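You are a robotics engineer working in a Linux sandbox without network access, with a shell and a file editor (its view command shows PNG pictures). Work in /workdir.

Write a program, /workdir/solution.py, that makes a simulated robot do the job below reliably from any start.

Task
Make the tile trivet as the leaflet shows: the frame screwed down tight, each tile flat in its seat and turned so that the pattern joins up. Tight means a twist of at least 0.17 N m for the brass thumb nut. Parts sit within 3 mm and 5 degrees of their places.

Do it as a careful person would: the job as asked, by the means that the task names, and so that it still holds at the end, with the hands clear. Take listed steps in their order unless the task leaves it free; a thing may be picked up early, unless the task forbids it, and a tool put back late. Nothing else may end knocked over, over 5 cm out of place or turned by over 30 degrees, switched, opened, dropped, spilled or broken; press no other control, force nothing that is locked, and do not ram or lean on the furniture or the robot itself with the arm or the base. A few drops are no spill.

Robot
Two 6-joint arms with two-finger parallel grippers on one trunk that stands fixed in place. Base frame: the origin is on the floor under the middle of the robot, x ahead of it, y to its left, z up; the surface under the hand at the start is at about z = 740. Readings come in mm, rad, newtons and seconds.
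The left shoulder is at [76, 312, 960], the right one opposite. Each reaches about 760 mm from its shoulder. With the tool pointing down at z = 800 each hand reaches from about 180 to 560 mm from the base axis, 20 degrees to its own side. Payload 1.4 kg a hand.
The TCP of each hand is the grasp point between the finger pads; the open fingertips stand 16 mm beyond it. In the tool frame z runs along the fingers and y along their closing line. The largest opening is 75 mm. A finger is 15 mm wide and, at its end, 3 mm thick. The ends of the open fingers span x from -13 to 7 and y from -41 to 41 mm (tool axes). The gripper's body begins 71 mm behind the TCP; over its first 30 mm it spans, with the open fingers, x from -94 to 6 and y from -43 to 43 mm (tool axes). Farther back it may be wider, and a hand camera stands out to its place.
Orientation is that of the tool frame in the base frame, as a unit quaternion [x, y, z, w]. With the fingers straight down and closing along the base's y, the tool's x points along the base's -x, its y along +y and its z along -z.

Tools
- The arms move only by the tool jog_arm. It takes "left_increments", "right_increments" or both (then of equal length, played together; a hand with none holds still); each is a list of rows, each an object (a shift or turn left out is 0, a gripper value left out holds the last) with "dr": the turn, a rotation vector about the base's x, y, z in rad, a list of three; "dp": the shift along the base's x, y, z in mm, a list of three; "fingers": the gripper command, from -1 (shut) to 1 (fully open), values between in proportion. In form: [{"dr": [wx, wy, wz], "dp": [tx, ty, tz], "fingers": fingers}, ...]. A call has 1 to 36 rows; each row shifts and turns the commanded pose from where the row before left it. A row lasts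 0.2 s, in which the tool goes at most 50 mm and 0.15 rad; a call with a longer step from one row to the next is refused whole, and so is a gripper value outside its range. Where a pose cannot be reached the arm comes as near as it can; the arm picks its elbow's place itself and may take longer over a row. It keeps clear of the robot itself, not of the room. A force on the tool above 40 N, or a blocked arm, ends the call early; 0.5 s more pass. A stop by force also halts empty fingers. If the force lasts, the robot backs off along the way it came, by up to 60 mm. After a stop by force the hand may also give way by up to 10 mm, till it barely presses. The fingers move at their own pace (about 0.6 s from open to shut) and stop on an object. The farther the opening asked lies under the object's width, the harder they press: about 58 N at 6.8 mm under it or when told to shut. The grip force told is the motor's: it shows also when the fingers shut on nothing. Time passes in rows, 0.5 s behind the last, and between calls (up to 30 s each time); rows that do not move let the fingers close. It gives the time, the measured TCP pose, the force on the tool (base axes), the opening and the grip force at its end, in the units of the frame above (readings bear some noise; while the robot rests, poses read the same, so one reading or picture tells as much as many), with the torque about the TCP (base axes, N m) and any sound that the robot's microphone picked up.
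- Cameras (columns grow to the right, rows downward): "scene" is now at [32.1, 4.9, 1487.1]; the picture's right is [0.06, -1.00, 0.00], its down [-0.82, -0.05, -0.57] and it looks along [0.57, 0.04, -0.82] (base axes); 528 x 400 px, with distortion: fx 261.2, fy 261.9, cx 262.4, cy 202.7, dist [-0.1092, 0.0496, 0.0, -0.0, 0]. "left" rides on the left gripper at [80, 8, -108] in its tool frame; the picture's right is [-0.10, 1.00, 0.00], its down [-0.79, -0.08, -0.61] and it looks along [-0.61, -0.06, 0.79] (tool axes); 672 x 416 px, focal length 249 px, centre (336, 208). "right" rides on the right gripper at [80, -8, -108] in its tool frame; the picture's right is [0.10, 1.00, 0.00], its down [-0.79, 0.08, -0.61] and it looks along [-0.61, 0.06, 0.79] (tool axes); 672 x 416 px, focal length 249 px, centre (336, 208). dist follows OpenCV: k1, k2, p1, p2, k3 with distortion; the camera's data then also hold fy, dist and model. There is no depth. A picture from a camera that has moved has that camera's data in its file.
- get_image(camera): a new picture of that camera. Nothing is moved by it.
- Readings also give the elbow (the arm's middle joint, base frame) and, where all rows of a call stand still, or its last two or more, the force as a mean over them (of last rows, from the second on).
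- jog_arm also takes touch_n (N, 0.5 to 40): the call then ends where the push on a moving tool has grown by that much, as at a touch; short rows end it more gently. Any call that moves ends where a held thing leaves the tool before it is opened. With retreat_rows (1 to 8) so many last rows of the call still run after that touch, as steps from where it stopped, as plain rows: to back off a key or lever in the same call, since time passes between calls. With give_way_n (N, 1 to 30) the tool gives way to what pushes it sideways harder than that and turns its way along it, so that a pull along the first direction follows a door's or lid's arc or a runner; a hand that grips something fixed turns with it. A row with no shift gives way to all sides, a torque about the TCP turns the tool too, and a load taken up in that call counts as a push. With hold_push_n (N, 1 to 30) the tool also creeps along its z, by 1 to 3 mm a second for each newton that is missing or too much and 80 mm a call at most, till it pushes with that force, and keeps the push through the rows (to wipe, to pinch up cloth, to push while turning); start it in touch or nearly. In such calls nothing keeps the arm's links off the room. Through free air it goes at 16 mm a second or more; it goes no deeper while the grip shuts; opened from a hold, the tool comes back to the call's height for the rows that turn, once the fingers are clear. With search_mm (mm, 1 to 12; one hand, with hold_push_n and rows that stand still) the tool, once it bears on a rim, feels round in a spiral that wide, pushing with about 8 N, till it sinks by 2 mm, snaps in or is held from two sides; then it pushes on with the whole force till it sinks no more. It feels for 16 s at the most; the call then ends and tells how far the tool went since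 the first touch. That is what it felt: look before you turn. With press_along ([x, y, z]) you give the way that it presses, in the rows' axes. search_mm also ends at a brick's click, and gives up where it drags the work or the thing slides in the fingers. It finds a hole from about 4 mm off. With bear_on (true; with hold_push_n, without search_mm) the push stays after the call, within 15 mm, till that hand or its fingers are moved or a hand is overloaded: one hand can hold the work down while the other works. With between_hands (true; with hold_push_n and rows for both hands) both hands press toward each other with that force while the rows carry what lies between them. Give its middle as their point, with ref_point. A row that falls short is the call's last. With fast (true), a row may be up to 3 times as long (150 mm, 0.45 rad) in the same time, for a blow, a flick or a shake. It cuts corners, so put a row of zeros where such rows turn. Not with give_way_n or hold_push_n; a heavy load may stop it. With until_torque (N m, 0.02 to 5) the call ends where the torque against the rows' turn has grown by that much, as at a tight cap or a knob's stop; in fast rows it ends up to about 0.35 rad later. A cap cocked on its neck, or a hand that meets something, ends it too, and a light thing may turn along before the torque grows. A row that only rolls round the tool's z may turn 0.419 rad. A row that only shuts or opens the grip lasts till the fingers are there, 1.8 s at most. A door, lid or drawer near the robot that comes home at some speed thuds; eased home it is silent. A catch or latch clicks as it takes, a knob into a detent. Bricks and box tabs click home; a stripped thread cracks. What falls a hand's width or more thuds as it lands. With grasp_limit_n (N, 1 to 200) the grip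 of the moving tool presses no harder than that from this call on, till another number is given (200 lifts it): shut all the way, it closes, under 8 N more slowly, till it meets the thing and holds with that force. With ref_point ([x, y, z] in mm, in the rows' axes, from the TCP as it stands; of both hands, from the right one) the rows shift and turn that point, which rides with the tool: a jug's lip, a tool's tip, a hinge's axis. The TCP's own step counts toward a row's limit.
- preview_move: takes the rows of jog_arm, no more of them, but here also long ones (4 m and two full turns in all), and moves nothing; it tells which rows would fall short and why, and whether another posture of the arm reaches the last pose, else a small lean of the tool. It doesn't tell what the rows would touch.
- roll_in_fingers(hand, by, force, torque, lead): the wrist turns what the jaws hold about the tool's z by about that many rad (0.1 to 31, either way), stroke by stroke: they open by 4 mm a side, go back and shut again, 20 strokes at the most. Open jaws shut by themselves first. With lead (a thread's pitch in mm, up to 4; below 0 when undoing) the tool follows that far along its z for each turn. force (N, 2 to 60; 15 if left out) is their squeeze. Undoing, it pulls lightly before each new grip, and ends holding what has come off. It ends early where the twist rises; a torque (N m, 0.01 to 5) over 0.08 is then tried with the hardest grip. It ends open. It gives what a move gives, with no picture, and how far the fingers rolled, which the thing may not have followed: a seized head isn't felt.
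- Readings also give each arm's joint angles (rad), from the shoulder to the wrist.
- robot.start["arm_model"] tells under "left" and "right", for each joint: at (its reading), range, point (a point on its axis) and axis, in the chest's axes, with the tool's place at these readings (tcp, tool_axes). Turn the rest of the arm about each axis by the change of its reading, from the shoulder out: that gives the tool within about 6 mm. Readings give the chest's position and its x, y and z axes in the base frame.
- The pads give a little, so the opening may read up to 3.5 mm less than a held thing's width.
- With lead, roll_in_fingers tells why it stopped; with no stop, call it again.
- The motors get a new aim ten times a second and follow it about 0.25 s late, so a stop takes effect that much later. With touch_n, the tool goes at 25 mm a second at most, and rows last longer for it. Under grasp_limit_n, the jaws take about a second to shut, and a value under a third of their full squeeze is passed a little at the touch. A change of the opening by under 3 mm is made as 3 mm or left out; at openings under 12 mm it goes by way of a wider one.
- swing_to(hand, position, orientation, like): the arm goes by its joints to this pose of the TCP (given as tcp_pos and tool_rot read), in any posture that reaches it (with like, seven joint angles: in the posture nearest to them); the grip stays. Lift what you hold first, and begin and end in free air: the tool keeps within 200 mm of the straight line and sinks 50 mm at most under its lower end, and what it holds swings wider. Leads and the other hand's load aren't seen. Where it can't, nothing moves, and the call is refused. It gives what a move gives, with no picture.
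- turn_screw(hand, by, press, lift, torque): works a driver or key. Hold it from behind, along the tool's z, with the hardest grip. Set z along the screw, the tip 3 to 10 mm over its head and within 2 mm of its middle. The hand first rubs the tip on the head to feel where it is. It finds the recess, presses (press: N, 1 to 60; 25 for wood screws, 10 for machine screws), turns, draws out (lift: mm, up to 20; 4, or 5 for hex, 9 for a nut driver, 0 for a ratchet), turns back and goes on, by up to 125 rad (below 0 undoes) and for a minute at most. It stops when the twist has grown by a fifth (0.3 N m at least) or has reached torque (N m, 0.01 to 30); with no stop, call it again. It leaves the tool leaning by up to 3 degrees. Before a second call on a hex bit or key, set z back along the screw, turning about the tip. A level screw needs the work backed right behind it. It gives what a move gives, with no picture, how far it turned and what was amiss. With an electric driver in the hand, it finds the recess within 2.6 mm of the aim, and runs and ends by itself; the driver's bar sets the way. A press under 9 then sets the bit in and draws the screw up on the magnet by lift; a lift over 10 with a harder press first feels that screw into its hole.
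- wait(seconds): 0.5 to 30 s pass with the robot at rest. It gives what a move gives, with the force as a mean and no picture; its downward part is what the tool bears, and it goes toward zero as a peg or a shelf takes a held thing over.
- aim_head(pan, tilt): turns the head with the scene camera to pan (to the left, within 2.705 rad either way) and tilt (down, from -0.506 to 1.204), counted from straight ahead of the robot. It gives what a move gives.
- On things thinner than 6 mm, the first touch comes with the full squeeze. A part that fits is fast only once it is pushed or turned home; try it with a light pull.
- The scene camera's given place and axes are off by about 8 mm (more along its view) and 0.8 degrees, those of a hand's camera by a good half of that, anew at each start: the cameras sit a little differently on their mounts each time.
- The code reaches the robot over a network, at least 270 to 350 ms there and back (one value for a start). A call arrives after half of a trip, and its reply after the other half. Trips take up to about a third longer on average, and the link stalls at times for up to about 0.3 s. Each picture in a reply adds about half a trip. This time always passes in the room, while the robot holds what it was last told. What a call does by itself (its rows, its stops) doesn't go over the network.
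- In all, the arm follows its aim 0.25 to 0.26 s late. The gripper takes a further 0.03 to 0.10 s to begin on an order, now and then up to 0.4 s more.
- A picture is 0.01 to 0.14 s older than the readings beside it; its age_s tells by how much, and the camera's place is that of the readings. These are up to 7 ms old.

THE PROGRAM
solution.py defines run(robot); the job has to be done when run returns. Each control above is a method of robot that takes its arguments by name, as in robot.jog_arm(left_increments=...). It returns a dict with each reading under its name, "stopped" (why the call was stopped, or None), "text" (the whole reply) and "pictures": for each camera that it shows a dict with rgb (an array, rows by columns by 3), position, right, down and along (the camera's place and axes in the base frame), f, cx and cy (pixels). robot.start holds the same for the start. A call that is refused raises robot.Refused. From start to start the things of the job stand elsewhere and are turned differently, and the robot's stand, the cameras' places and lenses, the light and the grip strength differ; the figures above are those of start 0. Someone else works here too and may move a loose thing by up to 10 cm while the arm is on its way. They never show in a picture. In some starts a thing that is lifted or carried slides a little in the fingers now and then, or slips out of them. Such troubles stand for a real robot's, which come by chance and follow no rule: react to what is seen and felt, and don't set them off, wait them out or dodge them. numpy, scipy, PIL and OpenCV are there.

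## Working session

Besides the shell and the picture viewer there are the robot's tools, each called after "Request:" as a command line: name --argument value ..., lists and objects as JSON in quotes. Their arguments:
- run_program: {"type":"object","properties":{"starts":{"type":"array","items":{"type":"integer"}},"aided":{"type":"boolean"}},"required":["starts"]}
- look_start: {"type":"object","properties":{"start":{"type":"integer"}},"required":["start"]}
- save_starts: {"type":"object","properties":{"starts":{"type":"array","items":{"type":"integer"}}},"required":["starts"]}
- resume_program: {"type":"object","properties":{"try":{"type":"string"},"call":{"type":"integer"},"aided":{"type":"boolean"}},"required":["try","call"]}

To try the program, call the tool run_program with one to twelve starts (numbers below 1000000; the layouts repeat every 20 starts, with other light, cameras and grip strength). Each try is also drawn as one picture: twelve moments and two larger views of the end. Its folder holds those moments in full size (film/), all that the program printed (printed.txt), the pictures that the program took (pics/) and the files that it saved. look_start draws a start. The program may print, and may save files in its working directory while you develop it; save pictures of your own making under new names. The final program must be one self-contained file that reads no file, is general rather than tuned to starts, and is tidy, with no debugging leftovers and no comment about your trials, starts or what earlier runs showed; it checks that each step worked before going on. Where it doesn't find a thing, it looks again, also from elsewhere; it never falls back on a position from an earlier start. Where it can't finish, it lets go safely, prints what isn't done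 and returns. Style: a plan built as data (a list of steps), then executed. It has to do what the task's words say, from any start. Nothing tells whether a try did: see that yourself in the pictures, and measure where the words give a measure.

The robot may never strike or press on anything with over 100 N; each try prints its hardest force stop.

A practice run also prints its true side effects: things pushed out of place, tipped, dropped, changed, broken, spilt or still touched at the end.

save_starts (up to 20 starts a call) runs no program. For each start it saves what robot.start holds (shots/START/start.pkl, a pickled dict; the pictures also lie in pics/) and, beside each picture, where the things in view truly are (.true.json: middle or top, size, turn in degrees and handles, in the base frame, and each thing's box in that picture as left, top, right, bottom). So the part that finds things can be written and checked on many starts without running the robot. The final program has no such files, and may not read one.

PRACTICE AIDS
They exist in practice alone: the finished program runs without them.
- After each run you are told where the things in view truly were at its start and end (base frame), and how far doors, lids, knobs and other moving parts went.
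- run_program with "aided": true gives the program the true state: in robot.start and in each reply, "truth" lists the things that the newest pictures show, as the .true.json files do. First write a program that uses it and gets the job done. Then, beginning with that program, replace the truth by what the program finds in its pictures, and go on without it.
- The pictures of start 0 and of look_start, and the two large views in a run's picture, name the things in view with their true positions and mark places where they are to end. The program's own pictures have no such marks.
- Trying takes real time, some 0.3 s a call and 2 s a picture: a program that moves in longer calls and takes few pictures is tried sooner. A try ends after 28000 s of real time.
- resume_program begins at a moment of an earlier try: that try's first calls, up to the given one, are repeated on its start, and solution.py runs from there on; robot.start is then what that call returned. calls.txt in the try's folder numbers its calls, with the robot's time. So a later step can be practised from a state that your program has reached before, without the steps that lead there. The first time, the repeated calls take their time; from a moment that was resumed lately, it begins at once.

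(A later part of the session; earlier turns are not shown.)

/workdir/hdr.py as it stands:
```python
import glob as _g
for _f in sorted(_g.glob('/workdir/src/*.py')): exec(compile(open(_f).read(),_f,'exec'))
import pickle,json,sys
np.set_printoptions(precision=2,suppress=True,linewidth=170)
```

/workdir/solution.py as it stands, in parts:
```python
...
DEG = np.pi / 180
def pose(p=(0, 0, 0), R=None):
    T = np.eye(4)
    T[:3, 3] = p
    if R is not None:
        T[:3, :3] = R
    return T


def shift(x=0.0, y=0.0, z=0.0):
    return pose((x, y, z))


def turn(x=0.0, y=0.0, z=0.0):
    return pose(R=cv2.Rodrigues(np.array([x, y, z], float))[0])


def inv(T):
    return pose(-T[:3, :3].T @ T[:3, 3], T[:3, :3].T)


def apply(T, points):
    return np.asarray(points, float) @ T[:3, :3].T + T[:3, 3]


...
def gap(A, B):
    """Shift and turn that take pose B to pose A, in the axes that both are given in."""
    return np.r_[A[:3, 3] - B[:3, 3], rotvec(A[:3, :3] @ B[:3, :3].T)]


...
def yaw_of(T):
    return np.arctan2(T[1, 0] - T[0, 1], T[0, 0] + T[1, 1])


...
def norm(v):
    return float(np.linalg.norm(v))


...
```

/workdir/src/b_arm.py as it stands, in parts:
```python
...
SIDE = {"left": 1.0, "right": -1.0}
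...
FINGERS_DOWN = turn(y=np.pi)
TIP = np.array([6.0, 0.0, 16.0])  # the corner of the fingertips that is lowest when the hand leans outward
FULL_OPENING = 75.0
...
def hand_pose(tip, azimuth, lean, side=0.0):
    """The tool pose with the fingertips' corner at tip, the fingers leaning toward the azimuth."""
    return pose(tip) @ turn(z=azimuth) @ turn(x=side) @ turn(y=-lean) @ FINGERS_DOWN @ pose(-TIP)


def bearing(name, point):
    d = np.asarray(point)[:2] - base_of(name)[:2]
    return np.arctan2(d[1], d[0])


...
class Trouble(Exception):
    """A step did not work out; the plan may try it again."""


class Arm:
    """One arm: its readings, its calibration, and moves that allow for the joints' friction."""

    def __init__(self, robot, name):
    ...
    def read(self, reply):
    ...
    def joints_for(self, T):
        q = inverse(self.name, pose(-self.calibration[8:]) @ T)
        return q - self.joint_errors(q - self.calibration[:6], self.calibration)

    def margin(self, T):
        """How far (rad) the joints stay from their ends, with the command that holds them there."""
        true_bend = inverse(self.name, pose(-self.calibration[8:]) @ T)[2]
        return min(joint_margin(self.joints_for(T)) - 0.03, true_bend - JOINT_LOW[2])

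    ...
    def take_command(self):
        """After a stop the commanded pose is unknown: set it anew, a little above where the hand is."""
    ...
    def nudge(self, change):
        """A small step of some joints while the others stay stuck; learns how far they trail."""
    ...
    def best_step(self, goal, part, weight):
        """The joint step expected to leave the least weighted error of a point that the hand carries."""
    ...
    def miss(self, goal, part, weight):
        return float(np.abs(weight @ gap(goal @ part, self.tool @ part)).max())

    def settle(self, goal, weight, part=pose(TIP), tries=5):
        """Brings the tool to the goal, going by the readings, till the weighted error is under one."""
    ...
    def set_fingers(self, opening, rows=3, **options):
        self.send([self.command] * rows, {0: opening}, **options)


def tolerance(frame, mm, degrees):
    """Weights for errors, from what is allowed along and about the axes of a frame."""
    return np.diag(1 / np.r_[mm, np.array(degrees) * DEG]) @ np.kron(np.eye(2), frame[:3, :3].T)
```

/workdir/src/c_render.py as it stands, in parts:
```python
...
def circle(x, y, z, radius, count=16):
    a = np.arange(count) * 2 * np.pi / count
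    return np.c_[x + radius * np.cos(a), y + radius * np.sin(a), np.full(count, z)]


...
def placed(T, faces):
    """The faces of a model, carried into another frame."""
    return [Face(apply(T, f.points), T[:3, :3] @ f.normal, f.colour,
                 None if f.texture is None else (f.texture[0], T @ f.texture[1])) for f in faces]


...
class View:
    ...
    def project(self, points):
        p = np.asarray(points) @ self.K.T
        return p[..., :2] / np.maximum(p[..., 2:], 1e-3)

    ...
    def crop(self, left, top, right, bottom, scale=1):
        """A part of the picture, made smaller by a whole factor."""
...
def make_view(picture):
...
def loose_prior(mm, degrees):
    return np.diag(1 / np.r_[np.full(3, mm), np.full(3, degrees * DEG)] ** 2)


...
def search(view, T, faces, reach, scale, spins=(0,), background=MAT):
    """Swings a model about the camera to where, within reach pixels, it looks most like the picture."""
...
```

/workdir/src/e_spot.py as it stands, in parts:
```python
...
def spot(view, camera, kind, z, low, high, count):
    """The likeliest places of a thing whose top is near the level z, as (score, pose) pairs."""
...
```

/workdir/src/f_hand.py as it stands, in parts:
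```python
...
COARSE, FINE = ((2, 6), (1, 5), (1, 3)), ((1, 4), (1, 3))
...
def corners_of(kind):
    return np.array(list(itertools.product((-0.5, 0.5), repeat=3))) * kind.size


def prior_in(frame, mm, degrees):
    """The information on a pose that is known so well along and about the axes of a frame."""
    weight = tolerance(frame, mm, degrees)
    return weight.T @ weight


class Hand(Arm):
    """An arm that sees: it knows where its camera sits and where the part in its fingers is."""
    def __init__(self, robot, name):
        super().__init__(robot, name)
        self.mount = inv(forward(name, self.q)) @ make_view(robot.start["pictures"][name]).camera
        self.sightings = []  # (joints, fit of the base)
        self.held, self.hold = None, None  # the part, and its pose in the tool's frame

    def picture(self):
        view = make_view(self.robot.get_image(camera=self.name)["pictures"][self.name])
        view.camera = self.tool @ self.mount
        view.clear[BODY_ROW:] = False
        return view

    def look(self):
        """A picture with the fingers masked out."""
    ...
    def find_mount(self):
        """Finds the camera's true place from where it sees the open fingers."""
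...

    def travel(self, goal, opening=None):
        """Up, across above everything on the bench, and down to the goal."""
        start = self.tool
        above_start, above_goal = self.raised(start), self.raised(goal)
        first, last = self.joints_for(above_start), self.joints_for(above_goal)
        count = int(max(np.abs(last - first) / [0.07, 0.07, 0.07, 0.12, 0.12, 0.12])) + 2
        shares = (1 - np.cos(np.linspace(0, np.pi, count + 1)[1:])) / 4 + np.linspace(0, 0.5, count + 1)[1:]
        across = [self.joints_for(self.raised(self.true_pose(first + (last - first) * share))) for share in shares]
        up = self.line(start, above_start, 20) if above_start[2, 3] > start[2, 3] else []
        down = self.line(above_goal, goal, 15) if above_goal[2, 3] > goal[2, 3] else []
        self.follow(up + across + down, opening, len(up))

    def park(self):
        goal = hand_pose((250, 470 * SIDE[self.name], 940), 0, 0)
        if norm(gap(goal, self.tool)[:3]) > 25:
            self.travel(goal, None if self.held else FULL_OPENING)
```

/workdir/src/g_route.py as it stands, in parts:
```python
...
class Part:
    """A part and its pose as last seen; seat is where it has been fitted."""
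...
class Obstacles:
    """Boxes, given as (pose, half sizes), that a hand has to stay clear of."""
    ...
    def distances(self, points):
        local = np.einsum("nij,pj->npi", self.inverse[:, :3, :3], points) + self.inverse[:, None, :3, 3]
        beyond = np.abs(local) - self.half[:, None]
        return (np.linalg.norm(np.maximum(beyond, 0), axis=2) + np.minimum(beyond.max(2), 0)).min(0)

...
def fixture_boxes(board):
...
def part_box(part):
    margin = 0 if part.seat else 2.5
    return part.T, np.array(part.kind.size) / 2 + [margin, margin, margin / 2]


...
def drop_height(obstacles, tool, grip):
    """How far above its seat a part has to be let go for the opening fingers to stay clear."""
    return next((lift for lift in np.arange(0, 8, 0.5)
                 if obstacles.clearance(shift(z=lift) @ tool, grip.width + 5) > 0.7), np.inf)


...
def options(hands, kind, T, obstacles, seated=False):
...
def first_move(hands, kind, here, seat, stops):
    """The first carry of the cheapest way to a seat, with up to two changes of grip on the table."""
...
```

```bash
cd /workdir; cat > src/i_eyes.py <<'E'

# ---------------------------------------------------------------- keeping track of the bench

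PARTS_LOW, PARTS_HIGH = np.array([190.0, -700.0]), np.array([790.0, 680.0])  # where loose parts are looked for
MAT_FACES = box(MAT_X, MAT_Y, (TABLE_Z - BOARD_Z, MAT_Z - BOARD_Z), MAT)
LEAST_SCORE = {MIDDLE_TILE: 0.2, EDGE_TILE: 0.2, CORNER_TILE: 0.3, LIGHT_RAIL: 0.3, DARK_RAIL: 0.3, NUT: 0.2}


def overlap(a, b):
    """Whether two parts are too close to both be there, seen from above."""
    def spine(part):
        reach = (part.kind.size[0] - part.kind.size[1]) / 2
        return apply(part.T, np.outer(np.linspace(-reach, reach, 19), [1, 0, 0]))[:, :2]

    nearest = np.linalg.norm(spine(a)[:, None] - spine(b), axis=2).min()
    return nearest < 0.42 * (a.kind.size[1] + b.kind.size[1])


class Bench:
    """What is known of the base and the parts, and the looking that keeps it up to date."""

    def __init__(self, robot):
        self.robot = robot
        self.hands = [Hand(robot, name) for name in SIDE]
        self.board, self.scene_camera = None, None
        self.parts = []

    def loose(self, kind=None):
        return [part for part in self.parts if not part.seat and kind in (None, part.kind)]

    def obstacles(self, without=None):
        return Obstacles(fixture_boxes(self.board) + [part_box(part) for part in self.parts if part is not without])

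    def scene_view(self):
        for hand in self.hands:
            hand.park()
        return make_view(self.robot.get_image(camera="scene")["pictures"]["scene"])

    def find_board(self):
        """Finds the base from above; its known height then corrects the place of the scene camera."""
        view = self.scene_view()
        score, T = spot(view, view.camera, BOARD, BOARD_Z, PARTS_LOW, PARTS_HIGH, 1)[0]
        expected = inv(view.camera) @ T
        found = fit(view, expected, BOARD.faces + MAT_FACES, prior_in(expected, (9, 9, 9), (0.8, 0.8, 3)), COARSE, background=WOOD)
        log("board", score, T[:3, 3], found.agree, (view.camera @ found.T)[:3, 3])  # DEV
        if score < 0.4:
            raise Trouble("the base is not to be seen")
        seen = view.camera @ found.T
        self.board = pose((*seen[:2, 3], BOARD_Z)) @ turn(z=yaw_of(seen))
        self.scene_camera = self.board @ inv(found.T)
        self.find_parts(view)

    def find_parts(self, view=None):
        """Looks over the whole table for all the parts that are not fitted yet."""
        view, before = view or self.scene_view(), self.loose()
        self.parts = [part for part in self.parts if part.seat]
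        for kind, least in LEAST_SCORE.items():
            missing = kind.count - sum(part.kind is kind for part in self.parts)
            if not missing:
                continue
            top = MAT_Z + kind.size[2] + 7 * (kind in RAILS)
            for score, T in spot(view, self.scene_camera, kind, top - 2, PARTS_LOW, PARTS_HIGH, 24):
                part = Part(kind, shift(z=2) @ T)
                if score < least or len(self.loose(kind)) == missing:
                    break
                if apply(inv(self.board), T[:3, 3])[0] < MAT_X[1] + 5 and not any(overlap(part, other) for other in self.parts):
                    part.failures = max([0] + [old.failures for old in before if old.kind is kind and overlap(part, old)])
                    self.parts.append(part)
                    log("  found", kind.name, round(score, 2), T[:2, 3], round(yaw_of(T) / DEG))  # DEV

    def calibrate(self, hand):
        """Shows a hand's camera the base from several sides and learns the arm's errors from that."""
        hand.find_mount()
        mount, toward = hand.mount, bearing(hand.name, self.board[:3, 3])
        for swing, lean, back in ((0, 20, 150), (0, 12, 70), (50, 22, 70), (45, 42, 60), (0, 42, 40), (-45, 42, 60), (-50, 22, 70)):
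            azimuth = toward + swing * DEG
            for away in range(back - 60, 200, 20):
                tip = apply(pose(self.board[:3, 3]) @ turn(z=toward), (-away, 0, 50 + back / 2))
                goal = hand_pose(tip + [10 * np.cos(azimuth), 10 * np.sin(azimuth), 0], azimuth, lean * DEG)
                if hand.margin(goal) > 0.12:
                    break
            hand.travel(goal)
            view = hand.look()
            guess = search(view, inv(hand.tool @ mount) @ self.board, BOARD.faces, 64, 4, np.array([-4, 0, 4]) * DEG)
            found = fit(view, guess, BOARD.faces, loose_prior(20, 4), ((4, 5), (2, 6), (2, 4)) + FINE)
            log("cal", hand.name, swing, lean, round(found.agree, 2), found.count, show(gap(hand.tool @ mount @ found.T, self.board)))  # DEV
            if found.agree > 0.7:
                hand.sightings.append((hand.q, found))
                mount = hand.calibrate(self.board)
        log("calibration", hand.calibration * np.r_[np.full(8, 1000), 1, 1, 1], show(gap(mount, hand.mount)))  # DEV
        if len(hand.sightings) < 4:
            raise Trouble(f"the {hand.name} camera does not show the base clearly")
        hand.mount = mount

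    def backdrop(self, view, board, without=None):
        """The base and the parts near it as bodies in a camera's frame, given the base's pose in it."""
        bodies = [(board, BOARD.faces + MAT_FACES)]
        return bodies + [(board @ inv(self.board) @ part.T, part.kind.faces) for part in self.parts if part.seat and part is not without]

    def see_board(self, hand, view, loose=()):
        """The base's pose as this hand sees it now; loose are (pose, faces) pairs that lie in front of it."""
        expected = inv(view.camera) @ self.board
        guess = inv(view.camera) @ hand.board if hand.board is not None else expected
        faces, nuts = list(BOARD.faces), []
        for part in self.parts:
            if part.seat and part.kind is NUT:
                nuts.append((guess @ inv(self.board) @ part.T, NUT.faces))
            elif part.seat:
                faces += placed(inv(self.board) @ part.T, part.kind.faces)
        found = fit(view, guess, faces, loose_prior(3, 0.5), COARSE, loose, nuts, expected=expected)
        if found.agree < 0.55:
            log("  board again", round(found.agree, 2))  # DEV
            guess = search(view, expected, faces, 24, 2)
            found = fit(view, guess, faces, loose_prior(5, 1), ((4, 4),) + COARSE, loose, nuts, expected=expected)
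        trace(hand, view, "board", found)  # DEV
        if found.agree < 0.45:
            raise Trouble("the base is not where it was")
        hand.board = view.camera @ found.T
        return hand.board

    def see_part(self, hand, view, kind, T, mm, degrees, wide=False):
        """Fits a part that is expected at T, so exactly; wide also tries it some way off."""
        guess, others = inv(view.camera) @ T, self.backdrop(view, inv(view.camera) @ (self.board if hand.board is None else hand.board))
        start = guess
        if wide:
            spins = (0,) if kind is NUT else np.array([-1, 0, 1]) * (2 if kind in RAILS else 9) * DEG
            start = search(view, guess, kind.faces, 30, 2, spins)
        prior = prior_in(guess, np.full(3, mm), (degrees, degrees, 0.1 if kind is NUT else degrees))
        return fit(view, start, kind.faces, prior, COARSE if wide else FINE, others, background=WOOD, expected=guess)

    def see_held(self, hand, view):
        """Measures how the held part lies in the fingers."""
        kind, T = hand.held.kind, hand.tool @ hand.hold
        found = self.see_part(hand, view, kind, T, 1.5, 2)
        if found.agree < 0.7:
            log("  held again", round(found.agree, 2))  # DEV
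            found = max(found, self.see_part(hand, view, kind, T, 6, 10, wide=True), key=lambda f: f.agree)
        trace(hand, view, "held", found)  # DEV
        if found.agree < 0.45:
            raise Trouble(f"the {kind.name} is not to be seen in the fingers")
        hand.hold = hand.mount @ found.T

    def inspect(self, hand, part):
        """Looks at a loose part from close by, and round about if it is not there."""
        view, kind = hand.look(), part.kind
        found = self.see_part(hand, view, kind, part.T, 8, 10, wide=True)
        if found.agree < 0.7:
            log("  part again", round(found.agree, 2))  # DEV
            middle = part.T[:3, 3]
            others = [other for other in self.parts if other is not part]
            for score, T in spot(view, view.camera, kind, middle[2] + kind.size[2] / 2, middle[:2] - 170, middle[:2] + 170, 5):
                if score > 0.15 and not any(overlap(Part(kind, T), other) for other in others if other.kind is kind or kind is NUT):
                    found = max(found, self.see_part(hand, view, kind, T, 8, 10, wide=True), key=lambda f: f.agree)
        trace(hand, view, "part", found)  # DEV
        if found.agree < 0.55:
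            raise Lost(f"the {kind.name} is not where it was")
        part.T = view.camera @ found.T
E
cat > src/j_work.py <<'E'

# ---------------------------------------------------------------- picking up and putting down

HOVER = 45.0


def tip_tolerance(goal, mm, up):
    return tolerance(np.eye(4), (mm, mm, up), (2.5, 2.5, 2))


class Handler(Bench):
    """Carries parts about."""

    def free_spots(self, part, around):
        """Places on the bare table with room for a part and a hand, the nearest to a point first."""
        others = Obstacles([part_box(other) for other in self.parts if other is not part] + fixture_boxes(self.board)[1:])
        spots = np.array([(x, y, TABLE_Z + 6) for x in (330, 290) for y in range(-420, 421, 60)], float)
        spots = spots[others.distances(spots) > part.kind.size[1] / 2 + 35]
        return sorted(spots[:, :2], key=lambda point: norm(point - around))

    def stops(self, part, spots):
        """The options for setting a part down at these places, turned every way."""
        kind, obstacles = part.kind, self.obstacles(part)
        places = [pose((*point, TABLE_Z + kind.size[2] / 2)) @ turn(z=angle)
                  for point in spots for angle in np.arange(0, kind.period - 1e-6, np.pi / 4)]
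        return [options(self.hands, kind, T, obstacles) for T in places]

    def ways_to_take(self, part):
        return options(self.hands, part.kind, part.T, self.obstacles(part))

    def take(self, part, choose):
        """Picks a part up for the move that choose finds for it, choosing anew after a close look."""
        move = choose(part)
        for _ in range(4):
            if move.hand is None:
                raise Trouble(f"no hand can take the {part.kind.name}")
            hand, planned = move.hand, move.start @ move.grip.tool
            log("TAKE", part.kind.name, describe(move))  # DEV
            self.give_room(hand)
            hand.travel(shift(z=HOVER) @ planned, move.grip.opening)
            self.inspect(hand, part)
            move = choose(part)
            if move.hand is hand and norm(gap(move.start @ move.grip.tool, planned)[:3]) < 30:
                break
        else:
            raise Trouble(f"the {part.kind.name} keeps being somewhere else")
        log("  with", describe(move), show(gap(part.T, np.eye(4))))  # DEV
        grip = move.grip
        tool_in_part = inv(part.T) @ move.start @ grip.tool
        hand.travel(part.T @ shift(z=part.kind.size[2] + 3) @ tool_in_part, grip.opening, over=False)
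        for height, mm, up in ((part.kind.size[2] + 1, 2.5, 3), (0, 2, 0.7), (0, 2, 0.7), (0, 2, 0.8), (0, 2.5, 1)):
            before = part.T
            self.inspect(hand, part)
            if norm(gap(part.T, before)[:3]) > 12:
                raise Trouble(f"the {part.kind.name} has been moved")
            goal, weight = part.T @ shift(z=height) @ tool_in_part, tip_tolerance(part.T, mm, up)
            log("  tip off", show(gap(hand.tool @ pose(TIP), goal @ pose(TIP))))  # DEV
            if hand.miss(goal, pose(TIP), weight) < 1:
                if not height:
                    break
                goal = part.T @ tool_in_part
            if norm(gap(goal, hand.tool)[:3]) > 7:
                hand.reach(goal, step=6)
            else:
                hand.settle(goal, weight, tries=2)
        hand.set_fingers(0, rows=4)
        log("  closed", hand.opening, hand.reply[hand.name + "_finger_force"])  # DEV
        hand.held, hand.hold = part, inv(hand.tool) @ part.T
        hand.hold[1, 3] = inv(grip.tool)[1, 3]
        if hand.opening < min(grip.width, part.kind.size[1]) - 7:
            raise Trouble(f"the fingers missed the {part.kind.name}")
        hand.reach(shift(z=16) @ hand.tool, step=6)
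        self.see_held(hand, hand.look())
        log("  hold off", show(gap(hand.hold, inv(grip.tool))), hand.opening)  # DEV
        return move

    def give_room(self, hand):
        for other in self.hands:
            if other is not hand:
                other.park()

    def let_go(self, hand, room):
        """Opens by so much beyond the part and lifts the fingers off it."""
        part = hand.held
        part.T, hand.held = hand.tool @ hand.hold, None
        hand.set_fingers(min(hand.opening + 2 + room, FULL_OPENING), rows=4)
        hand.reach(shift(z=25) @ hand.tool, step=7)

    def set_down(self, hand, place):
        hand.travel(shift(z=6) @ place @ inv(hand.hold))
        self.see_held(hand, hand.look())
        hand.reach(shift(z=-1) @ place @ inv(hand.hold), step=4)
        self.let_go(hand, 10)


# ---------------------------------------------------------------- fitting parts


def seat_tolerance(kind, place, mm, up):
    if kind in RAILS:
        return tolerance(place, (mm, mm, up), (4, up * 0.6, mm * 0.6))
    return tolerance(place, (mm, mm, up), (1.8, 1.8, 15 if kind is NUT else mm * 1.3))


class Fitter(Handler):
    """Brings parts into their seats, watching part and base in the same picture."""

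    def sight(self, hand, place):
        """Where the place (in the base's frame) is now, and the held part's pose in the place's frame."""
        view = hand.look()
        self.see_held(hand, view)
        T = self.see_board(hand, view, [(inv(hand.mount) @ hand.hold, hand.held.kind.faces)]) @ place
        log("  at", show(gap(inv(T) @ hand.tool @ hand.hold, np.eye(4))), "hold", show(gap(hand.hold, np.eye(4))[:3]))  # DEV
        return T, inv(T) @ hand.tool @ hand.hold

    def line_up(self, hand, place, offset, mm, up, tries=10):
        """Nudges the held part till it is seen at the offset from its place."""
        for _ in range(tries):
            T, _ = self.sight(hand, place)
            goal, weight = T @ pose(offset) @ inv(hand.hold), seat_tolerance(hand.held.kind, T, mm, up)
            if hand.miss(goal, hand.hold, weight) < 1:
                break
            self.shift_to(hand, goal, weight)
        return T

    @staticmethod
    def shift_to(hand, goal, weight):
        if np.abs(hand.joints_for(goal) - hand.q).max() > 0.07:
            hand.reach(goal, step=6)
        else:
            hand.nudge(hand.best_step(goal, hand.hold, weight))

    def lower(self, hand, T, offset):
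        """A short way straight down, in which the part may tip a little."""
        weight = tolerance(T, (0.3, 0.3, 0.3), (3, 3, 1))
        hand.nudge(hand.best_step(T @ pose(offset) @ inv(hand.hold), hand.hold, weight))

    def insert(self, hand, seat, place, grip):
        part, kind = hand.held, seat.kind
        rest = min(7.0, drop_height(self.obstacles(part), self.board @ place @ inv(hand.hold), grip))
        log("INSERT", seat.name, "rest", rest)  # DEV
        hand.travel(self.board @ place @ shift(z=seat.entry + 9) @ inv(hand.hold))
        for attempt in range(4):
            self.line_up(hand, place, (0, 0, seat.entry + 5), 1.5, 2)
            T = self.line_up(hand, place, (0, 0, seat.entry + 2), 0.5, 1)
            self.lower(hand, T, (0, 0, max(seat.entry - 5, rest - 1)))
            T, at = self.sight(hand, place)
            if apply(at, corners_of(kind))[:, 2].max() < kind.size[2] / 2 + max(seat.entry - 1.5, rest + 1):
                break
        else:
            raise Trouble(f"the {seat.name} does not go in")
        hand.reach(T @ shift(z=rest - 1) @ inv(hand.hold), step=4)
        self.sight(hand, place)
        self.let_go(hand, 5)
        self.check(hand, part, seat, place)

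    def check(self, hand, part, seat, place):
        view = hand.look()
        T = (hand.board @ place)
        board = self.see_board(hand, view, [(inv(view.camera) @ T, part.kind.faces)])
        found = self.see_part(hand, view, part.kind, board @ place, 3, 4)
        trace(hand, view, "seated", found)  # DEV
        at = inv(board @ place) @ view.camera @ found.T
        log("  seated", show(gap(at, np.eye(4))), round(found.agree, 2))  # DEV
        part.T, part.seat = self.board @ place @ shift(*at[:2, 3]) @ turn(z=yaw_of(at)), seat

    def install(self, seat):
        kind = seat.kind
        for _ in range(4):
            there = options(self.hands, kind, self.board @ seat.T, self.obstacles(), seated=True)
            known_stops = functools.cache(lambda part: self.stops(part, self.free_spots(part, (330, 0))[:3]))

            def choose(part):
                return first_move(self.hands, kind, self.ways_to_take(part), there, lambda: known_stops(part))

            part = min(self.loose(kind), key=lambda part: choose(part).cost + 3 * part.failures)
            move = self.take(part, choose)
            if move.final:
                return self.insert(move.hand, seat, inv(self.board) @ move.end, move.grip)
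            self.set_down(move.hand, move.end)
E
python3 - <<'E'
s=open('src/f_hand.py').read()
s=s.replace('''    def travel(self, goal, opening=None):
        """Up, across above everything on the bench, and down to the goal."""
        start = self.tool
''','''    def travel(self, goal, opening=None, over=True):
        """Up, across above everything on the bench, and down to the goal."""
        start = self.tool
        if not over:
            return self.reach(goal, opening)
        self.board = None
''')
s=s.replace('''        self.held, self.hold = None, None''','''        self.board = None  # the base's pose as last seen from about here
        self.held, self.hold = None, None''')
open('src/f_hand.py','w').write(s)
s=open('src/b_arm.py').read()
s=s.replace('''    """A step did not work out; the plan may try it again."""
''','''    """A step did not work out; the plan may try it again."""


class Lost(Trouble):
    """A part is not where it was believed to be."""
''')
open('src/b_arm.py','w').write(s)
E
cat > devlib.py <<'E'

import pickle, time, traceback
np.set_printoptions(precision=1,suppress=True,linewidth=200)
class Rec:
    """dev only: records calls"""
    me=None
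    def __init__(s,r): s.r=r; s.start=r.start; s.Refused=r.Refused; s.calls=[]; s.t=0; s.n=0; s.truth=r.start.get('truth'); s.lines=[]; s.traces=[]; s.moves=[]; Rec.me=s
    def __getattr__(s,name):
        def f(**k):
            try: o=getattr(s.r,name)(**k)
            except s.Refused as e: s.calls.append((name,k,str(e))); log('REFUSED',name,str(e)[:200]); raise
            s.n+=1; s.t=o.get('time_s',s.t)
            if o.get('pictures') and 'truth' in o: s.truth=o['truth']
            if o.get('stopped'): log('STOPPED',o['stopped'])
            c=dict(o)
            if o.get('pictures'): c['pictures']={n:{a:b for a,b in p.items() if a!='rgb'} for n,p in o['pictures'].items()}
            s.calls.append((name,k,c))
            return o
        return f
    def save(s):
        open('log.txt','w').write('\n'.join(s.lines)+'\n')
        st=dict(s.start); st['pictures']={n:{a:b for a,b in p.items() if a!='rgb'} for n,p in st['pictures'].items()}
        pickle.dump(dict(start=st,calls=s.calls,traces=s.traces,moves=s.moves),open('rec.pkl','wb'))
def log(*a):
    r=Rec.me
    if r: r.lines.append(f'{r.n:4d} {r.t:5.0f} '+' '.join(str(x) for x in a))
def show(d):
    d=np.array(d,float); d[3:]/=DEG
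    return '['+' '.join(f'{x:.1f}' for x in d[:3])+(' | '+' '.join(f'{x:.1f}' for x in d[3:]) if len(d)>3 else '')+']'
def trace(hand,view,what,f):
    r=Rec.me
    if r: r.traces.append(dict(n=r.n,hand=hand.name,what=what,T=f.T,cov=f.cov,agree=f.agree,px=None if f.points is None else view.project(apply(f.T,f.points)).astype(np.float16),hits=f.hits,q=hand.q,camera=view.camera,mount=hand.mount,opening=hand.opening))
    if f.agree<.7: log('  weak',what,round(f.agree,2),f.count)
def describe(m):
    if m.hand is None: return 'NONE'
    t=m.grip.tool; side=np.arcsin(t[2,1])/DEG; lean=np.arctan2(-t[2,0],-t[2,2])/DEG
    return f"{m.hand.name} lean{lean:.0f} side{side:.0f} az{yaw_of(m.start@t@FINGERS_DOWN)/DEG:.0f} tip{apply(t,TIP)}"+(' rough' if m.grip.rough else '')+(' final' if m.final else f' to {m.end[:2,3]}')+f" cost{m.cost:.1f}"
_send=Arm.send
def _logged(self,c,*a,**k):
    q0=self.q.copy(); e=self.extra_lag.copy(); _send(self,c,*a,**k)
    if Rec.me: Rec.me.moves.append((Rec.me.n,self.name,q0,np.array(c),self.q.copy(),e))
Arm.send=_logged
_run=run
def run(robot):
    r=Rec(robot); t0=time.process_time()
    try: (globals().get('experiment') or _run)(r)
    except Exception: log(traceback.format_exc()); print(traceback.format_exc()[-700:])
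    finally: log('cpu',round(time.process_time()-t0)); r.save(); print('calls',r.n,'time',r.t,'cpu',round(time.process_time()-t0))
E
cat > src/k_run.py <<'E'

def run(robot):
    pass
E
cat > build.py <<'E'
import sys,glob
# build.py final | dev [experiment.py]
src=''.join(('\n' if i else '')+open(f).read() for i,f in enumerate(sorted(glob.glob('src/*.py'))))
if sys.argv[1]=='final': src=''.join(l for l in src.splitlines(True) if not l.rstrip().endswith('# DEV'))
else: src+=''.join(open(f).read() for f in sys.argv[2:])+open('devlib.py').read()
compile(src,'solution.py','exec'); open('solution.py','w').write(src); print(len(src.splitlines()),'lines')
E
cat > e1.py <<'E'

def experiment(robot):
    job=Fitter(robot)
    for h in job.hands: h.take_command()
    job.find_board()
    for h in job.hands:
        job.give_room(h); job.calibrate(h)
    for seat in SEATS[:4]: job.install(seat)
    job.scene_view()
E
cat >> hdr.py <<'E'
exec(compile(open('/workdir/devlib.py').read(),'/workdir/devlib.py','exec'))
E
python3 build.py dev e1.py
```

```text
1599 lines
```

Request:
run_program --starts '[0,1]'

```text
start 0: the program ran to its end; ended at 237 s after 104 calls; force stops 0; side effects: none; picture: runs/008_start0/film.png
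truly, at the start (base frame, mm): light frame rail middle [533.0, -143.0, 760.0], turned 0.0 degrees; light frame rail middle [533.0, -255.0, 760.0], turned 0.0 degrees; dark frame rail middle [533.0, -199.0, 760.0], turned 0.0 degrees; dark frame rail middle [533.0, -311.0, 760.0], turned 0.0 degrees; middle tile middle [466.0, 195.0, 754.0], turned 91.0 degrees; edge tile middle [364.0, 341.0, 746.0], turned -4.0 degrees; edge tile middle [505.0, 303.0, 754.0], turned -94.0 degrees; edge tile middle [530.0, 208.0, 754.0], turned -178.0 degrees; edge tile middle [631.0, 179.0, 754.0], turned -75.0 degrees; corner tile middle [528.0, 480.0, 752.0], turned -139.0 degrees; corner tile middle [490.0, 392.0, 754.0], turned -80.0 degrees; corner tile middle [691.0, 287.0, 754.0], turned 180.0 degrees; corner tile middle [574.0, 368.0, 754.0], turned -9.0 degrees; brass thumb nut middle [441.0, -407.0, 756.0], turned -55.0 degrees; brass thumb nut middle [512.0, -416.0, 756.0], turned 60.0 degrees; brass thumb nut middle [590.0, -398.0, 756.0], turned 38.0 degrees
truly, at the end (base frame, mm): light frame rail middle [533.0, -143.0, 760.0], turned 0.0 degrees; light frame rail middle [502.0, -11.0, 774.0], turned 90.0 degrees; dark frame rail middle [533.0, -199.0, 760.0], turned 0.0 degrees; dark frame rail middle [533.0, -311.0, 760.0], turned 0.0 degrees; middle tile middle [466.0, 195.0, 754.0], turned 91.0 degrees; edge tile middle [364.0, 341.0, 746.0], turned -4.0 degrees; edge tile middle [505.0, 303.0, 754.0], turned -94.0 degrees; edge tile middle [530.0, 208.0, 754.0], turned -178.0 degrees; edge tile middle [631.0, 179.0, 754.0], turned -75.0 degrees; corner tile middle [528.0, 481.0, 752.0], turned -139.0 degrees; corner tile middle [490.0, 392.0, 754.0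], turned -80.0 degrees; corner tile middle [691.0, 287.0, 754.0], turned 180.0 degrees; corner tile middle [574.0, 368.0, 754.0], turned -9.0 degrees; brass thumb nut middle [441.0, -407.0, 756.0], turned -55.0 degrees; brass thumb nut middle [512.0, -416.0, 756.0], turned 60.0 degrees; brass thumb nut middle [590.0, -398.0, 756.0], turned 38.0 degrees
Traceback (most recent call last):
  File "solution.py", line 1597, in run
    try: (globals().get('experiment') or _run)(r)
         ~~~~~~~~~~~~~~~~~~~~~~~~~~~~~~~~~~~~~^^^
  File "solution.py", line 1550, in experiment
    for seat in SEATS[:4]: job.install(seat)
                           ~~~~~~~~~~~^^^^^^
  File "solution.py", line 1535, in install
    move = self.take(part, choose)
  File "solution.py", line 1413, in take
    raise Trouble(f"the {part.kind.name} has been moved")
<run_path>.Trouble: the light rail has been moved

calls 104 time 235.9 cpu 22

start 1: the program ran to its end; ended at 134 s after 60 calls; force stops 0; side effects: trivet rail1 is still touched; picture: runs/008_start1/film.png
truly, at the start (base frame, mm): light frame rail middle [533.0, -243.0, 760.0], turned 0.0 degrees; light frame rail middle [533.0, -355.0, 760.0], turned 0.0 degrees; dark frame rail middle [533.0, -299.0, 760.0], turned 0.0 degrees; dark frame rail middle [533.0, -411.0, 760.0], turned 0.0 degrees; middle tile middle [448.0, 108.0, 754.0], turned -86.0 degrees; edge tile middle [410.0, 270.0, 753.0], turned 130.0 degrees; edge tile middle [454.0, 375.0, 753.0], turned 87.0 degrees; edge tile middle [530.0, 108.0, 754.0], turned -178.0 degrees; edge tile middle [688.0, -36.0, 754.0], turned -99.0 degrees; corner tile middle [424.0, 194.0, 754.0], turned -97.0 degrees; corner tile middle [528.0, 258.0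, 754.0], turned 178.0 degrees; corner tile middle [651.0, 220.0, 754.0], turned -139.0 degrees; corner tile middle [589.0, 375.0, 753.0], turned 57.0 degrees; brass thumb nut middle [509.0, -515.0, 756.0], turned -99.0 degrees; brass thumb nut middle [279.0, -510.0, 748.0], turned 109.0 degrees; brass thumb nut middle [670.0, -429.0, 756.0], turned -122.0 degrees
truly, at the end (base frame, mm): light frame rail middle [545.0, -97.0, 769.0], turned 90.0 degrees; light frame rail middle [533.0, -355.0, 760.0], turned 0.0 degrees; dark frame rail middle [533.0, -299.0, 760.0], turned 0.0 degrees; dark frame rail middle [533.0, -411.0, 760.0], turned 0.0 degrees; middle tile middle [448.0, 108.0, 754.0], turned -86.0 degrees; edge tile middle [409.0, 270.0, 753.0], turned 130.0 degrees; edge tile middle [454.0, 375.0, 753.0], turned 88.0 degrees; edge tile middle [530.0, 108.0, 754.0], turned -178.0 degrees; edge tile middle [688.0, -36.0, 754.0], turned -99.0 degrees; corner tile middle [424.0, 194.0, 754.0], turned -97.0 degrees; corner tile middle [528.0, 258.0, 754.0], turned 178.0 degrees; corner tile middle [651.0, 220.0, 754.0], turned -139.0 degrees; corner tile middle [589.0, 376.0, 753.0], turned 57.0 degrees; brass thumb nut middle [509.0, -515.0, 756.0], turned -99.0 degrees; brass thumb nut middle [279.0, -510.0, 748.0], turned 109.0 degrees; trivet base middle [533.0, -75.0, 763.0], turned -90.0 degrees
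^^^^^^^^^^^^^^^^^^^^^^^^^^^^^^^^^^^^^^^^^^^
  File "solution.py", line 1502, in insert
    self.line_up(hand, place, (0, 0, seat.entry + 5), 1.5, 2)
    ~~~~~~~~~~~~^^^^^^^^^^^^^^^^^^^^^^^^^^^^^^^^^^^^^^^^^^^^^
  File "solution.py", line 1477, in line_up
    T, _ = self.sight(hand, place)
           ~~~~~~~~~~^^^^^^^^^^^^^
  File "solution.py", line 1470, in sight
    T = self.see_board(hand, view, [(inv(hand.mount) @ hand.hold, hand.held.kind.faces)]) @ place
        ~~~~~~~~~~~~~~^^^^^^^^^^^^^^^^^^^^^^^^^^^^^^^^^^^^^^^^^^^^^^^^^^^^^^^^^^^^^^^^^^^
  File "solution.py", line 1317, in see_board
    raise Trouble("the base is not where it was")
<run_path>.Trouble: the base is not where it was

calls 60 time 133.3 cpu 17
```

```bash
cd /workdir; cat runs/008_start0/log.txt | head -120 | cut -c1-190; grep -v found runs/008_start1/log.txt | sed -n 18,40p | cut -c1-190; ls runs/008_start1/pics | tail -8
```

```text
   5     6 board 0.7152077555656433 [554.  36. 757.] 0.8047337278106509 [544.   36.5 768.6]
   5     6   found middle tile 0.63 [478. 206.] 0
   5     6   found edge tile 0.72 [644. 192.] 15
   5     6   found edge tile 0.69 [516. 314.] 0
   5     6   found edge tile 0.68 [540. 220.] -90
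   5     6   found edge tile 0.65 [370. 348.] 90
   5     6   found corner tile 0.65 [500. 404.] -75
   5     6   found corner tile 0.61 [586. 380.] -15
   5     6   found corner tile 0.6 [704. 300.] -180
   5     6   found corner tile 0.56 [538. 492.] -135
   5     6   found light rail 0.73 [ 541. -130.] 0
   5     6   found light rail 0.61 [ 541. -241.] 0
   5     6   found dark rail 0.7 [ 544. -187.] 0
   5     6   found dark rail 0.69 [ 541. -295.] 0
   5     6   found thumb nut 0.73 [ 450. -394.] 0
   5     6   found thumb nut 0.69 [ 598. -384.] 0
   5     6   found thumb nut 0.68 [ 522. -404.] 0
   5     6   found thumb nut 0.64 [ 686. -404.] 0
   8    23 cal left 0 20 0.99 771 [-12.9 -13.5 0.1 | -1.2 1.4 -0.1]
  10    27 cal left 0 12 0.98 855 [-2.4 -2.9 -0.2 | -0.3 0.1 -0.4]
  12    30 cal left 50 22 0.91 896 [0.1 1.2 0.3 | -0.1 0.1 0.1]
  14    34 cal left 45 42 0.87 953 [0.3 -0.0 1.3 | 0.0 -0.0 0.2]
  16    37 cal left 0 42 0.92 1009 [1.1 -0.5 1.3 | -0.1 -0.2 -0.0]
  18    41 cal left -45 42 0.85 895 [0.1 -1.6 -0.4 | -0.2 -0.3 -0.0]
  20    44 cal left -50 22 0.9 852 [-1.8 -2.1 -0.5 | -0.0 -0.2 -0.2]
  20    44 calibration [ -2.4   4.7  15.6 -14.1  33.5   2.8  -1.2 -12.4   6.1   8.8   1.2] [0.1 0.1 0.1 | 0.0 -0.1 0.0]
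  24    55 cal right 0 20 0.98 793 [-7.8 1.6 8.3 | 3.1 -1.1 0.4]
  26    58 cal right 0 12 0.97 909 [2.4 1.3 2.3 | 0.5 -0.0 -0.1]
  28    62 cal right 50 22 0.9 904 [-1.4 0.0 -1.3 | -0.1 -0.2 -0.1]
  30    64 cal right 45 42 0.89 1042 [-0.4 0.6 0.4 | 0.0 -0.2 0.0]
  32    68 cal right 0 42 0.91 1089 [-0.3 1.0 1.6 | -0.1 0.1 0.2]
  34    72 cal right -45 42 0.81 856 [-0.3 -0.0 -0.0 | -0.1 0.0 -0.1]
  36    74 cal right -50 22 0.88 857 [0.2 -2.2 -1.1 | 0.2 0.1 -0.0]
  36    74 calibration [ 10.2  12.9  -5.1  43.6 -39.2   4.6  10.  -10.5  16.1  11.5   1.7] [0.1 -0.1 0.1 | -0.1 -0.1 0.0]
  36    74 TAKE light rail right lean44 side-14 az6 tip[-27.1   0.   -2.4] final cost10.0
  38    82   with right lean44 side-14 az6 tip[-27.1   0.   -2.4] final cost10.0 [542.9 -247.4 761.2 | -0.6 0.3 -0.2]
  40    85   tip off [0.4 2.2 3.7 | -0.3 0.0 0.6]
  42    87   part again 0.69
  42    87   weak part 0.69 317
  42    87   tip off [-1.6 0.3 11.5 | -0.6 0.4 -0.1]
  44    91   part again 0.69
  44    91   weak part 0.69 311
  44    91   tip off [2.0 1.9 2.9 | -0.3 -0.3 0.0]
  47    96   tip off [-0.8 0.5 0.4 | 0.4 0.6 0.2]
  48    98   closed 24.2 58.3
  50   100   held again 0.66
  50   100   weak held 0.66 265
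  50   100   hold off [-0.8 0.4 0.6 | 1.1 -0.8 -0.7] 24.2
  50   100 INSERT far rail rest 1.0
  52   108   held again 0.33
  52   108   weak held 0.68 245
  52   108   at [-5.4 -0.7 25.6 | -14.5 -0.7 -0.1] hold [-16.4 0.1 32.6]
  54   111   held again 0.62
  54   111   weak held 0.62 243
  54   111   board again 0.09
  54   111   at [-23.1 66.3 4.6 | 3.7 -0.5 0.3] hold [-16.6 0.1 31.5]
  56   116   held again 0.68
  56   116   weak held 0.68 242
  56   116   board again 0.14
  56   116   at [-25.4 64.2 4.6 | 4.0 -0.0 -0.2] hold [-17.1 0.1 31.6]
  58   122   at [-26.2 64.6 4.6 | 3.9 -0.3 -0.5] hold [-17.0 -0.3 31.3]
  60   127   held again 0.65
  60   127   weak held 0.65 241
  60   127   at [-29.0 65.6 4.7 | 4.0 -0.8 -0.8] hold [-18.0 -0.1 30.8]
  62   131   at [-30.1 67.5 4.4 | 3.8 -0.6 -0.6] hold [-18.7 -0.2 30.4]
  64   136   at [-31.6 69.1 4.5 | 4.4 -0.1 -0.7] hold [-18.8 -0.1 30.5]
  66   142   at [-31.5 69.9 4.5 | 3.6 -0.6 -0.7] hold [-19.3 -0.2 29.7]
  68   147   at [-32.4 71.1 4.7 | 3.8 -0.8 -0.7] hold [-19.7 -0.2 29.6]
  70   152   at [-33.8 73.5 4.7 | 3.8 -0.5 -0.8] hold [-19.9 -0.3 29.4]
  72   157   at [-35.6 75.3 4.8 | 4.4 -0.5 -0.9] hold [-20.1 -0.3 29.1]
  74   162   at [-35.8 76.1 4.5 | 4.0 -0.4 -0.6] hold [-19.9 -0.3 28.7]
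  76   167   board again 0.23
  76   167   at [-35.4 76.2 5.2 | 3.2 -1.5 -0.7] hold [-20.8 -0.4 28.0]
  78   172   held again 0.34
  78   172   weak held 0.67 272
  78   172   at [-37.4 76.6 5.0 | 3.3 -1.8 -0.7] hold [-21.1 -0.4 26.9]
  80   178   held again 0.19
  80   178   weak held 0.69 264
  80   178   at [-37.9 77.6 3.6 | 2.5 -1.6 0.0] hold [-20.7 0.0 26.3]
  82   183   at [-39.4 79.8 3.0 | 2.3 -1.3 0.2] hold [-20.8 0.1 26.0]
  84   188   held again 0.68
  84   188   weak held 0.68 285
  84   188   at [-40.0 80.6 3.0 | 2.6 -0.9 0.2] hold [-20.9 0.1 25.7]
  86   194   at [-40.0 80.8 2.8 | 2.2 -1.4 0.0] hold [-21.1 0.1 25.3]
  88   199   held again 0.66
  88   199   weak held 0.66 309
  88   199   at [-42.3 85.0 3.3 | 2.2 -1.9 0.0] hold [-21.6 0.1 24.4]
  90   204   held again 0.66
  90   204   weak held 0.66 291
  90   204   at [-42.7 85.5 2.4 | 1.7 -2.2 -0.0] hold [-21.7 0.1 24.1]
  93   212   held again 0.58
  93   212   weak held 0.6 294
  93   212   at [-31.8 76.4 3.8 | -0.1 -3.6 -2.9] hold [-21.8 0.1 23.9]
  95   219   held again 0.6
  95   219   weak held 0.62 293
  95   219   at [-32.2 77.9 2.9 | -0.4 -2.7 -0.2] hold [-21.6 0.1 24.4]
  98   224   weak board 0.67 916
  98   224   weak seated 0.01 345
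  98   224   seated [-0.7 2.9 -1.9 | 2.0 1.6 1.7] 0.01
  98   224 TAKE light rail right lean10 side0 az0 tip[-31.7   0.   -3. ] final cost3.6
 100   230   with right lean10 side0 az0 tip[-31.7   0.   -3. ] final cost3.6 [543.1 -134.1 758.7 | 0.3 0.1 0.0]
 102   233   part again 0.68
 102   233   weak part 0.69 328
 102   233   tip off [0.8 2.2 2.0 | 0.5 0.3 0.1]
 104   236   part again 0.64
 104   236 Traceback (most recent call last):
  File "solution.py", line 1597, in run
    try: (globals().get('experiment') or _run)(r)
         ~~~~~~~~~~~~~~~~~~~~~~~~~~~~~~~~~~~~~^^^
  File "solution.py", line 1550, in experiment
    for seat in SEATS[:4]: job.install(seat)
                           ~~~~~~~~~~~^^^^^^
  File "solution.py", line 1535, in install
    move = self.take(part, choose)
  File "solution.py", line 1413, in take
    raise Trouble(f"the {part.kind.name} has been moved")
<run_path>.Trouble: the light rail has been moved

 104   236 cpu 22
  35    77 TAKE light rail right lean34 side-14 az4 tip[-28.5   0.   -2.4] final cost9.4
  37    84   with right lean34 side-14 az3 tip[-28.5   0.   -2.4] final cost9.4 [523.8 -255.8 758.4 | -0.6 0.3 -1.2]
  39    86   tip off [2.1 2.9 3.0 | 0.3 -0.3 0.3]
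  41    89   tip off [0.3 1.4 13.1 | -0.1 0.1 0.1]
  43    91   tip off [3.4 2.1 1.9 | 0.1 -0.6 0.2]
  45    94   tip off [-1.4 0.5 -0.3 | 0.4 0.7 0.2]
  46    96   closed 23.4 50.6
  48    98   held again 0.23
  48    98   weak held 0.68 213
  48    98   hold off [-3.9 0.5 -2.2 | 12.6 -1.0 -8.6] 23.4
  48    98 INSERT far rail rest 1.0
  50   106   at [-15.9 86.9 5.3 | 8.3 -0.5 -0.4] hold [-22.8 0.1 27.3]
  52   111   at [-23.5 80.1 4.3 | 6.2 -0.0 -0.6] hold [-22.3 -0.0 26.7]
  54   117   held again 0.68
  54   117   weak held 0.68 208
  54   117   at [-23.5 80.1 4.3 | 5.8 0.4 -0.5] hold [-22.2 0.0 26.5]
  56   122   held again 0.66
  56   122   weak held 0.66 215
  56   122   at [-22.7 79.2 4.3 | 5.6 0.3 -0.4] hold [-22.6 -0.1 26.4]
  58   128   held again 0.63
  58   128   weak held 0.63 219
  58   128   at [-22.9 79.4 4.6 | 6.0 -0.1 -0.5] hold [-23.2 -0.1 26.1]
  60   133   held again 0.58
070_right.json
070_right.png
073_right.json
073_right.png
075_right.json
075_right.png
078_right.json
078_right.png
```

```bash
cd /workdir; cat > ov.py <<'E'
# ov.py run cols scale crop|- n1 n2 ... : pictures of calls with fitted edge points
import sys,glob,pickle,cv2,numpy as np
d=glob.glob(f'runs/{sys.argv[1]}*')[0]; cols=int(sys.argv[2]); sc=float(sys.argv[3]); crop=[0,0,672,290] if sys.argv[4]=='-' else [int(v) for v in sys.argv[4].split(',')]
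R=pickle.load(open(d+'/rec.pkl','rb')); files=sorted(f for f in glob.glob(d+'/pics/*.png') if not f.split('/')[-1].startswith('000'))
files.sort(key=lambda f:int(f.split('/')[-1].split('_')[0]))
ns=[i+1 for i,c in enumerate([c for c in R['calls'] if isinstance(c[2],dict)]) if c[0]=='get_image']; F=dict(zip(ns,files)); ims=[]
for a in sys.argv[5:]:
    plain=a.endswith('p'); n=int(a.rstrip('p')); n=min(F,key=lambda k:abs(k-n))
    im=cv2.resize(cv2.imread(F[n])[crop[1]:crop[3],crop[0]:crop[2]],None,fx=sc,fy=sc,interpolation=cv2.INTER_CUBIC if sc>=1 else cv2.INTER_AREA); txt=str(n)
    for t in R['traces']:
        if t['n']==n and t['px'] is not None:
            txt+=f" {t['what']}{t['agree']:.2f}"
            if not plain:
              for p,h in zip(t['px'].astype(float),t['hits']): cv2.circle(im,(int((p[0]-crop[0]+.5)*sc),int((p[1]-crop[1]+.5)*sc)),1 if sc>1.4 else 0,((255,120,0) if t['what']=='board' else (0,220,0)) if h else (0,0,255),-1)
    cv2.putText(im,txt,(3,14),0,.5,(0,0,255),1); ims.append(im)
h=max(i.shape[0] for i in ims); w=max(i.shape[1] for i in ims); ims=[np.pad(i,((0,h-i.shape[0]),(0,w-i.shape[1]),(0,0))) for i in ims]
while len(ims)%cols: ims.append(ims[0]*0)
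cv2.imwrite('v/o.png',np.vstack([np.hstack(ims[i:i+cols]) for i in range(0,len(ims),cols)]))
E
python3 ov.py 008_start0 2 1.6 130,0,560,260 47 50 52 54p 102 104
```

```text
(no output)
```

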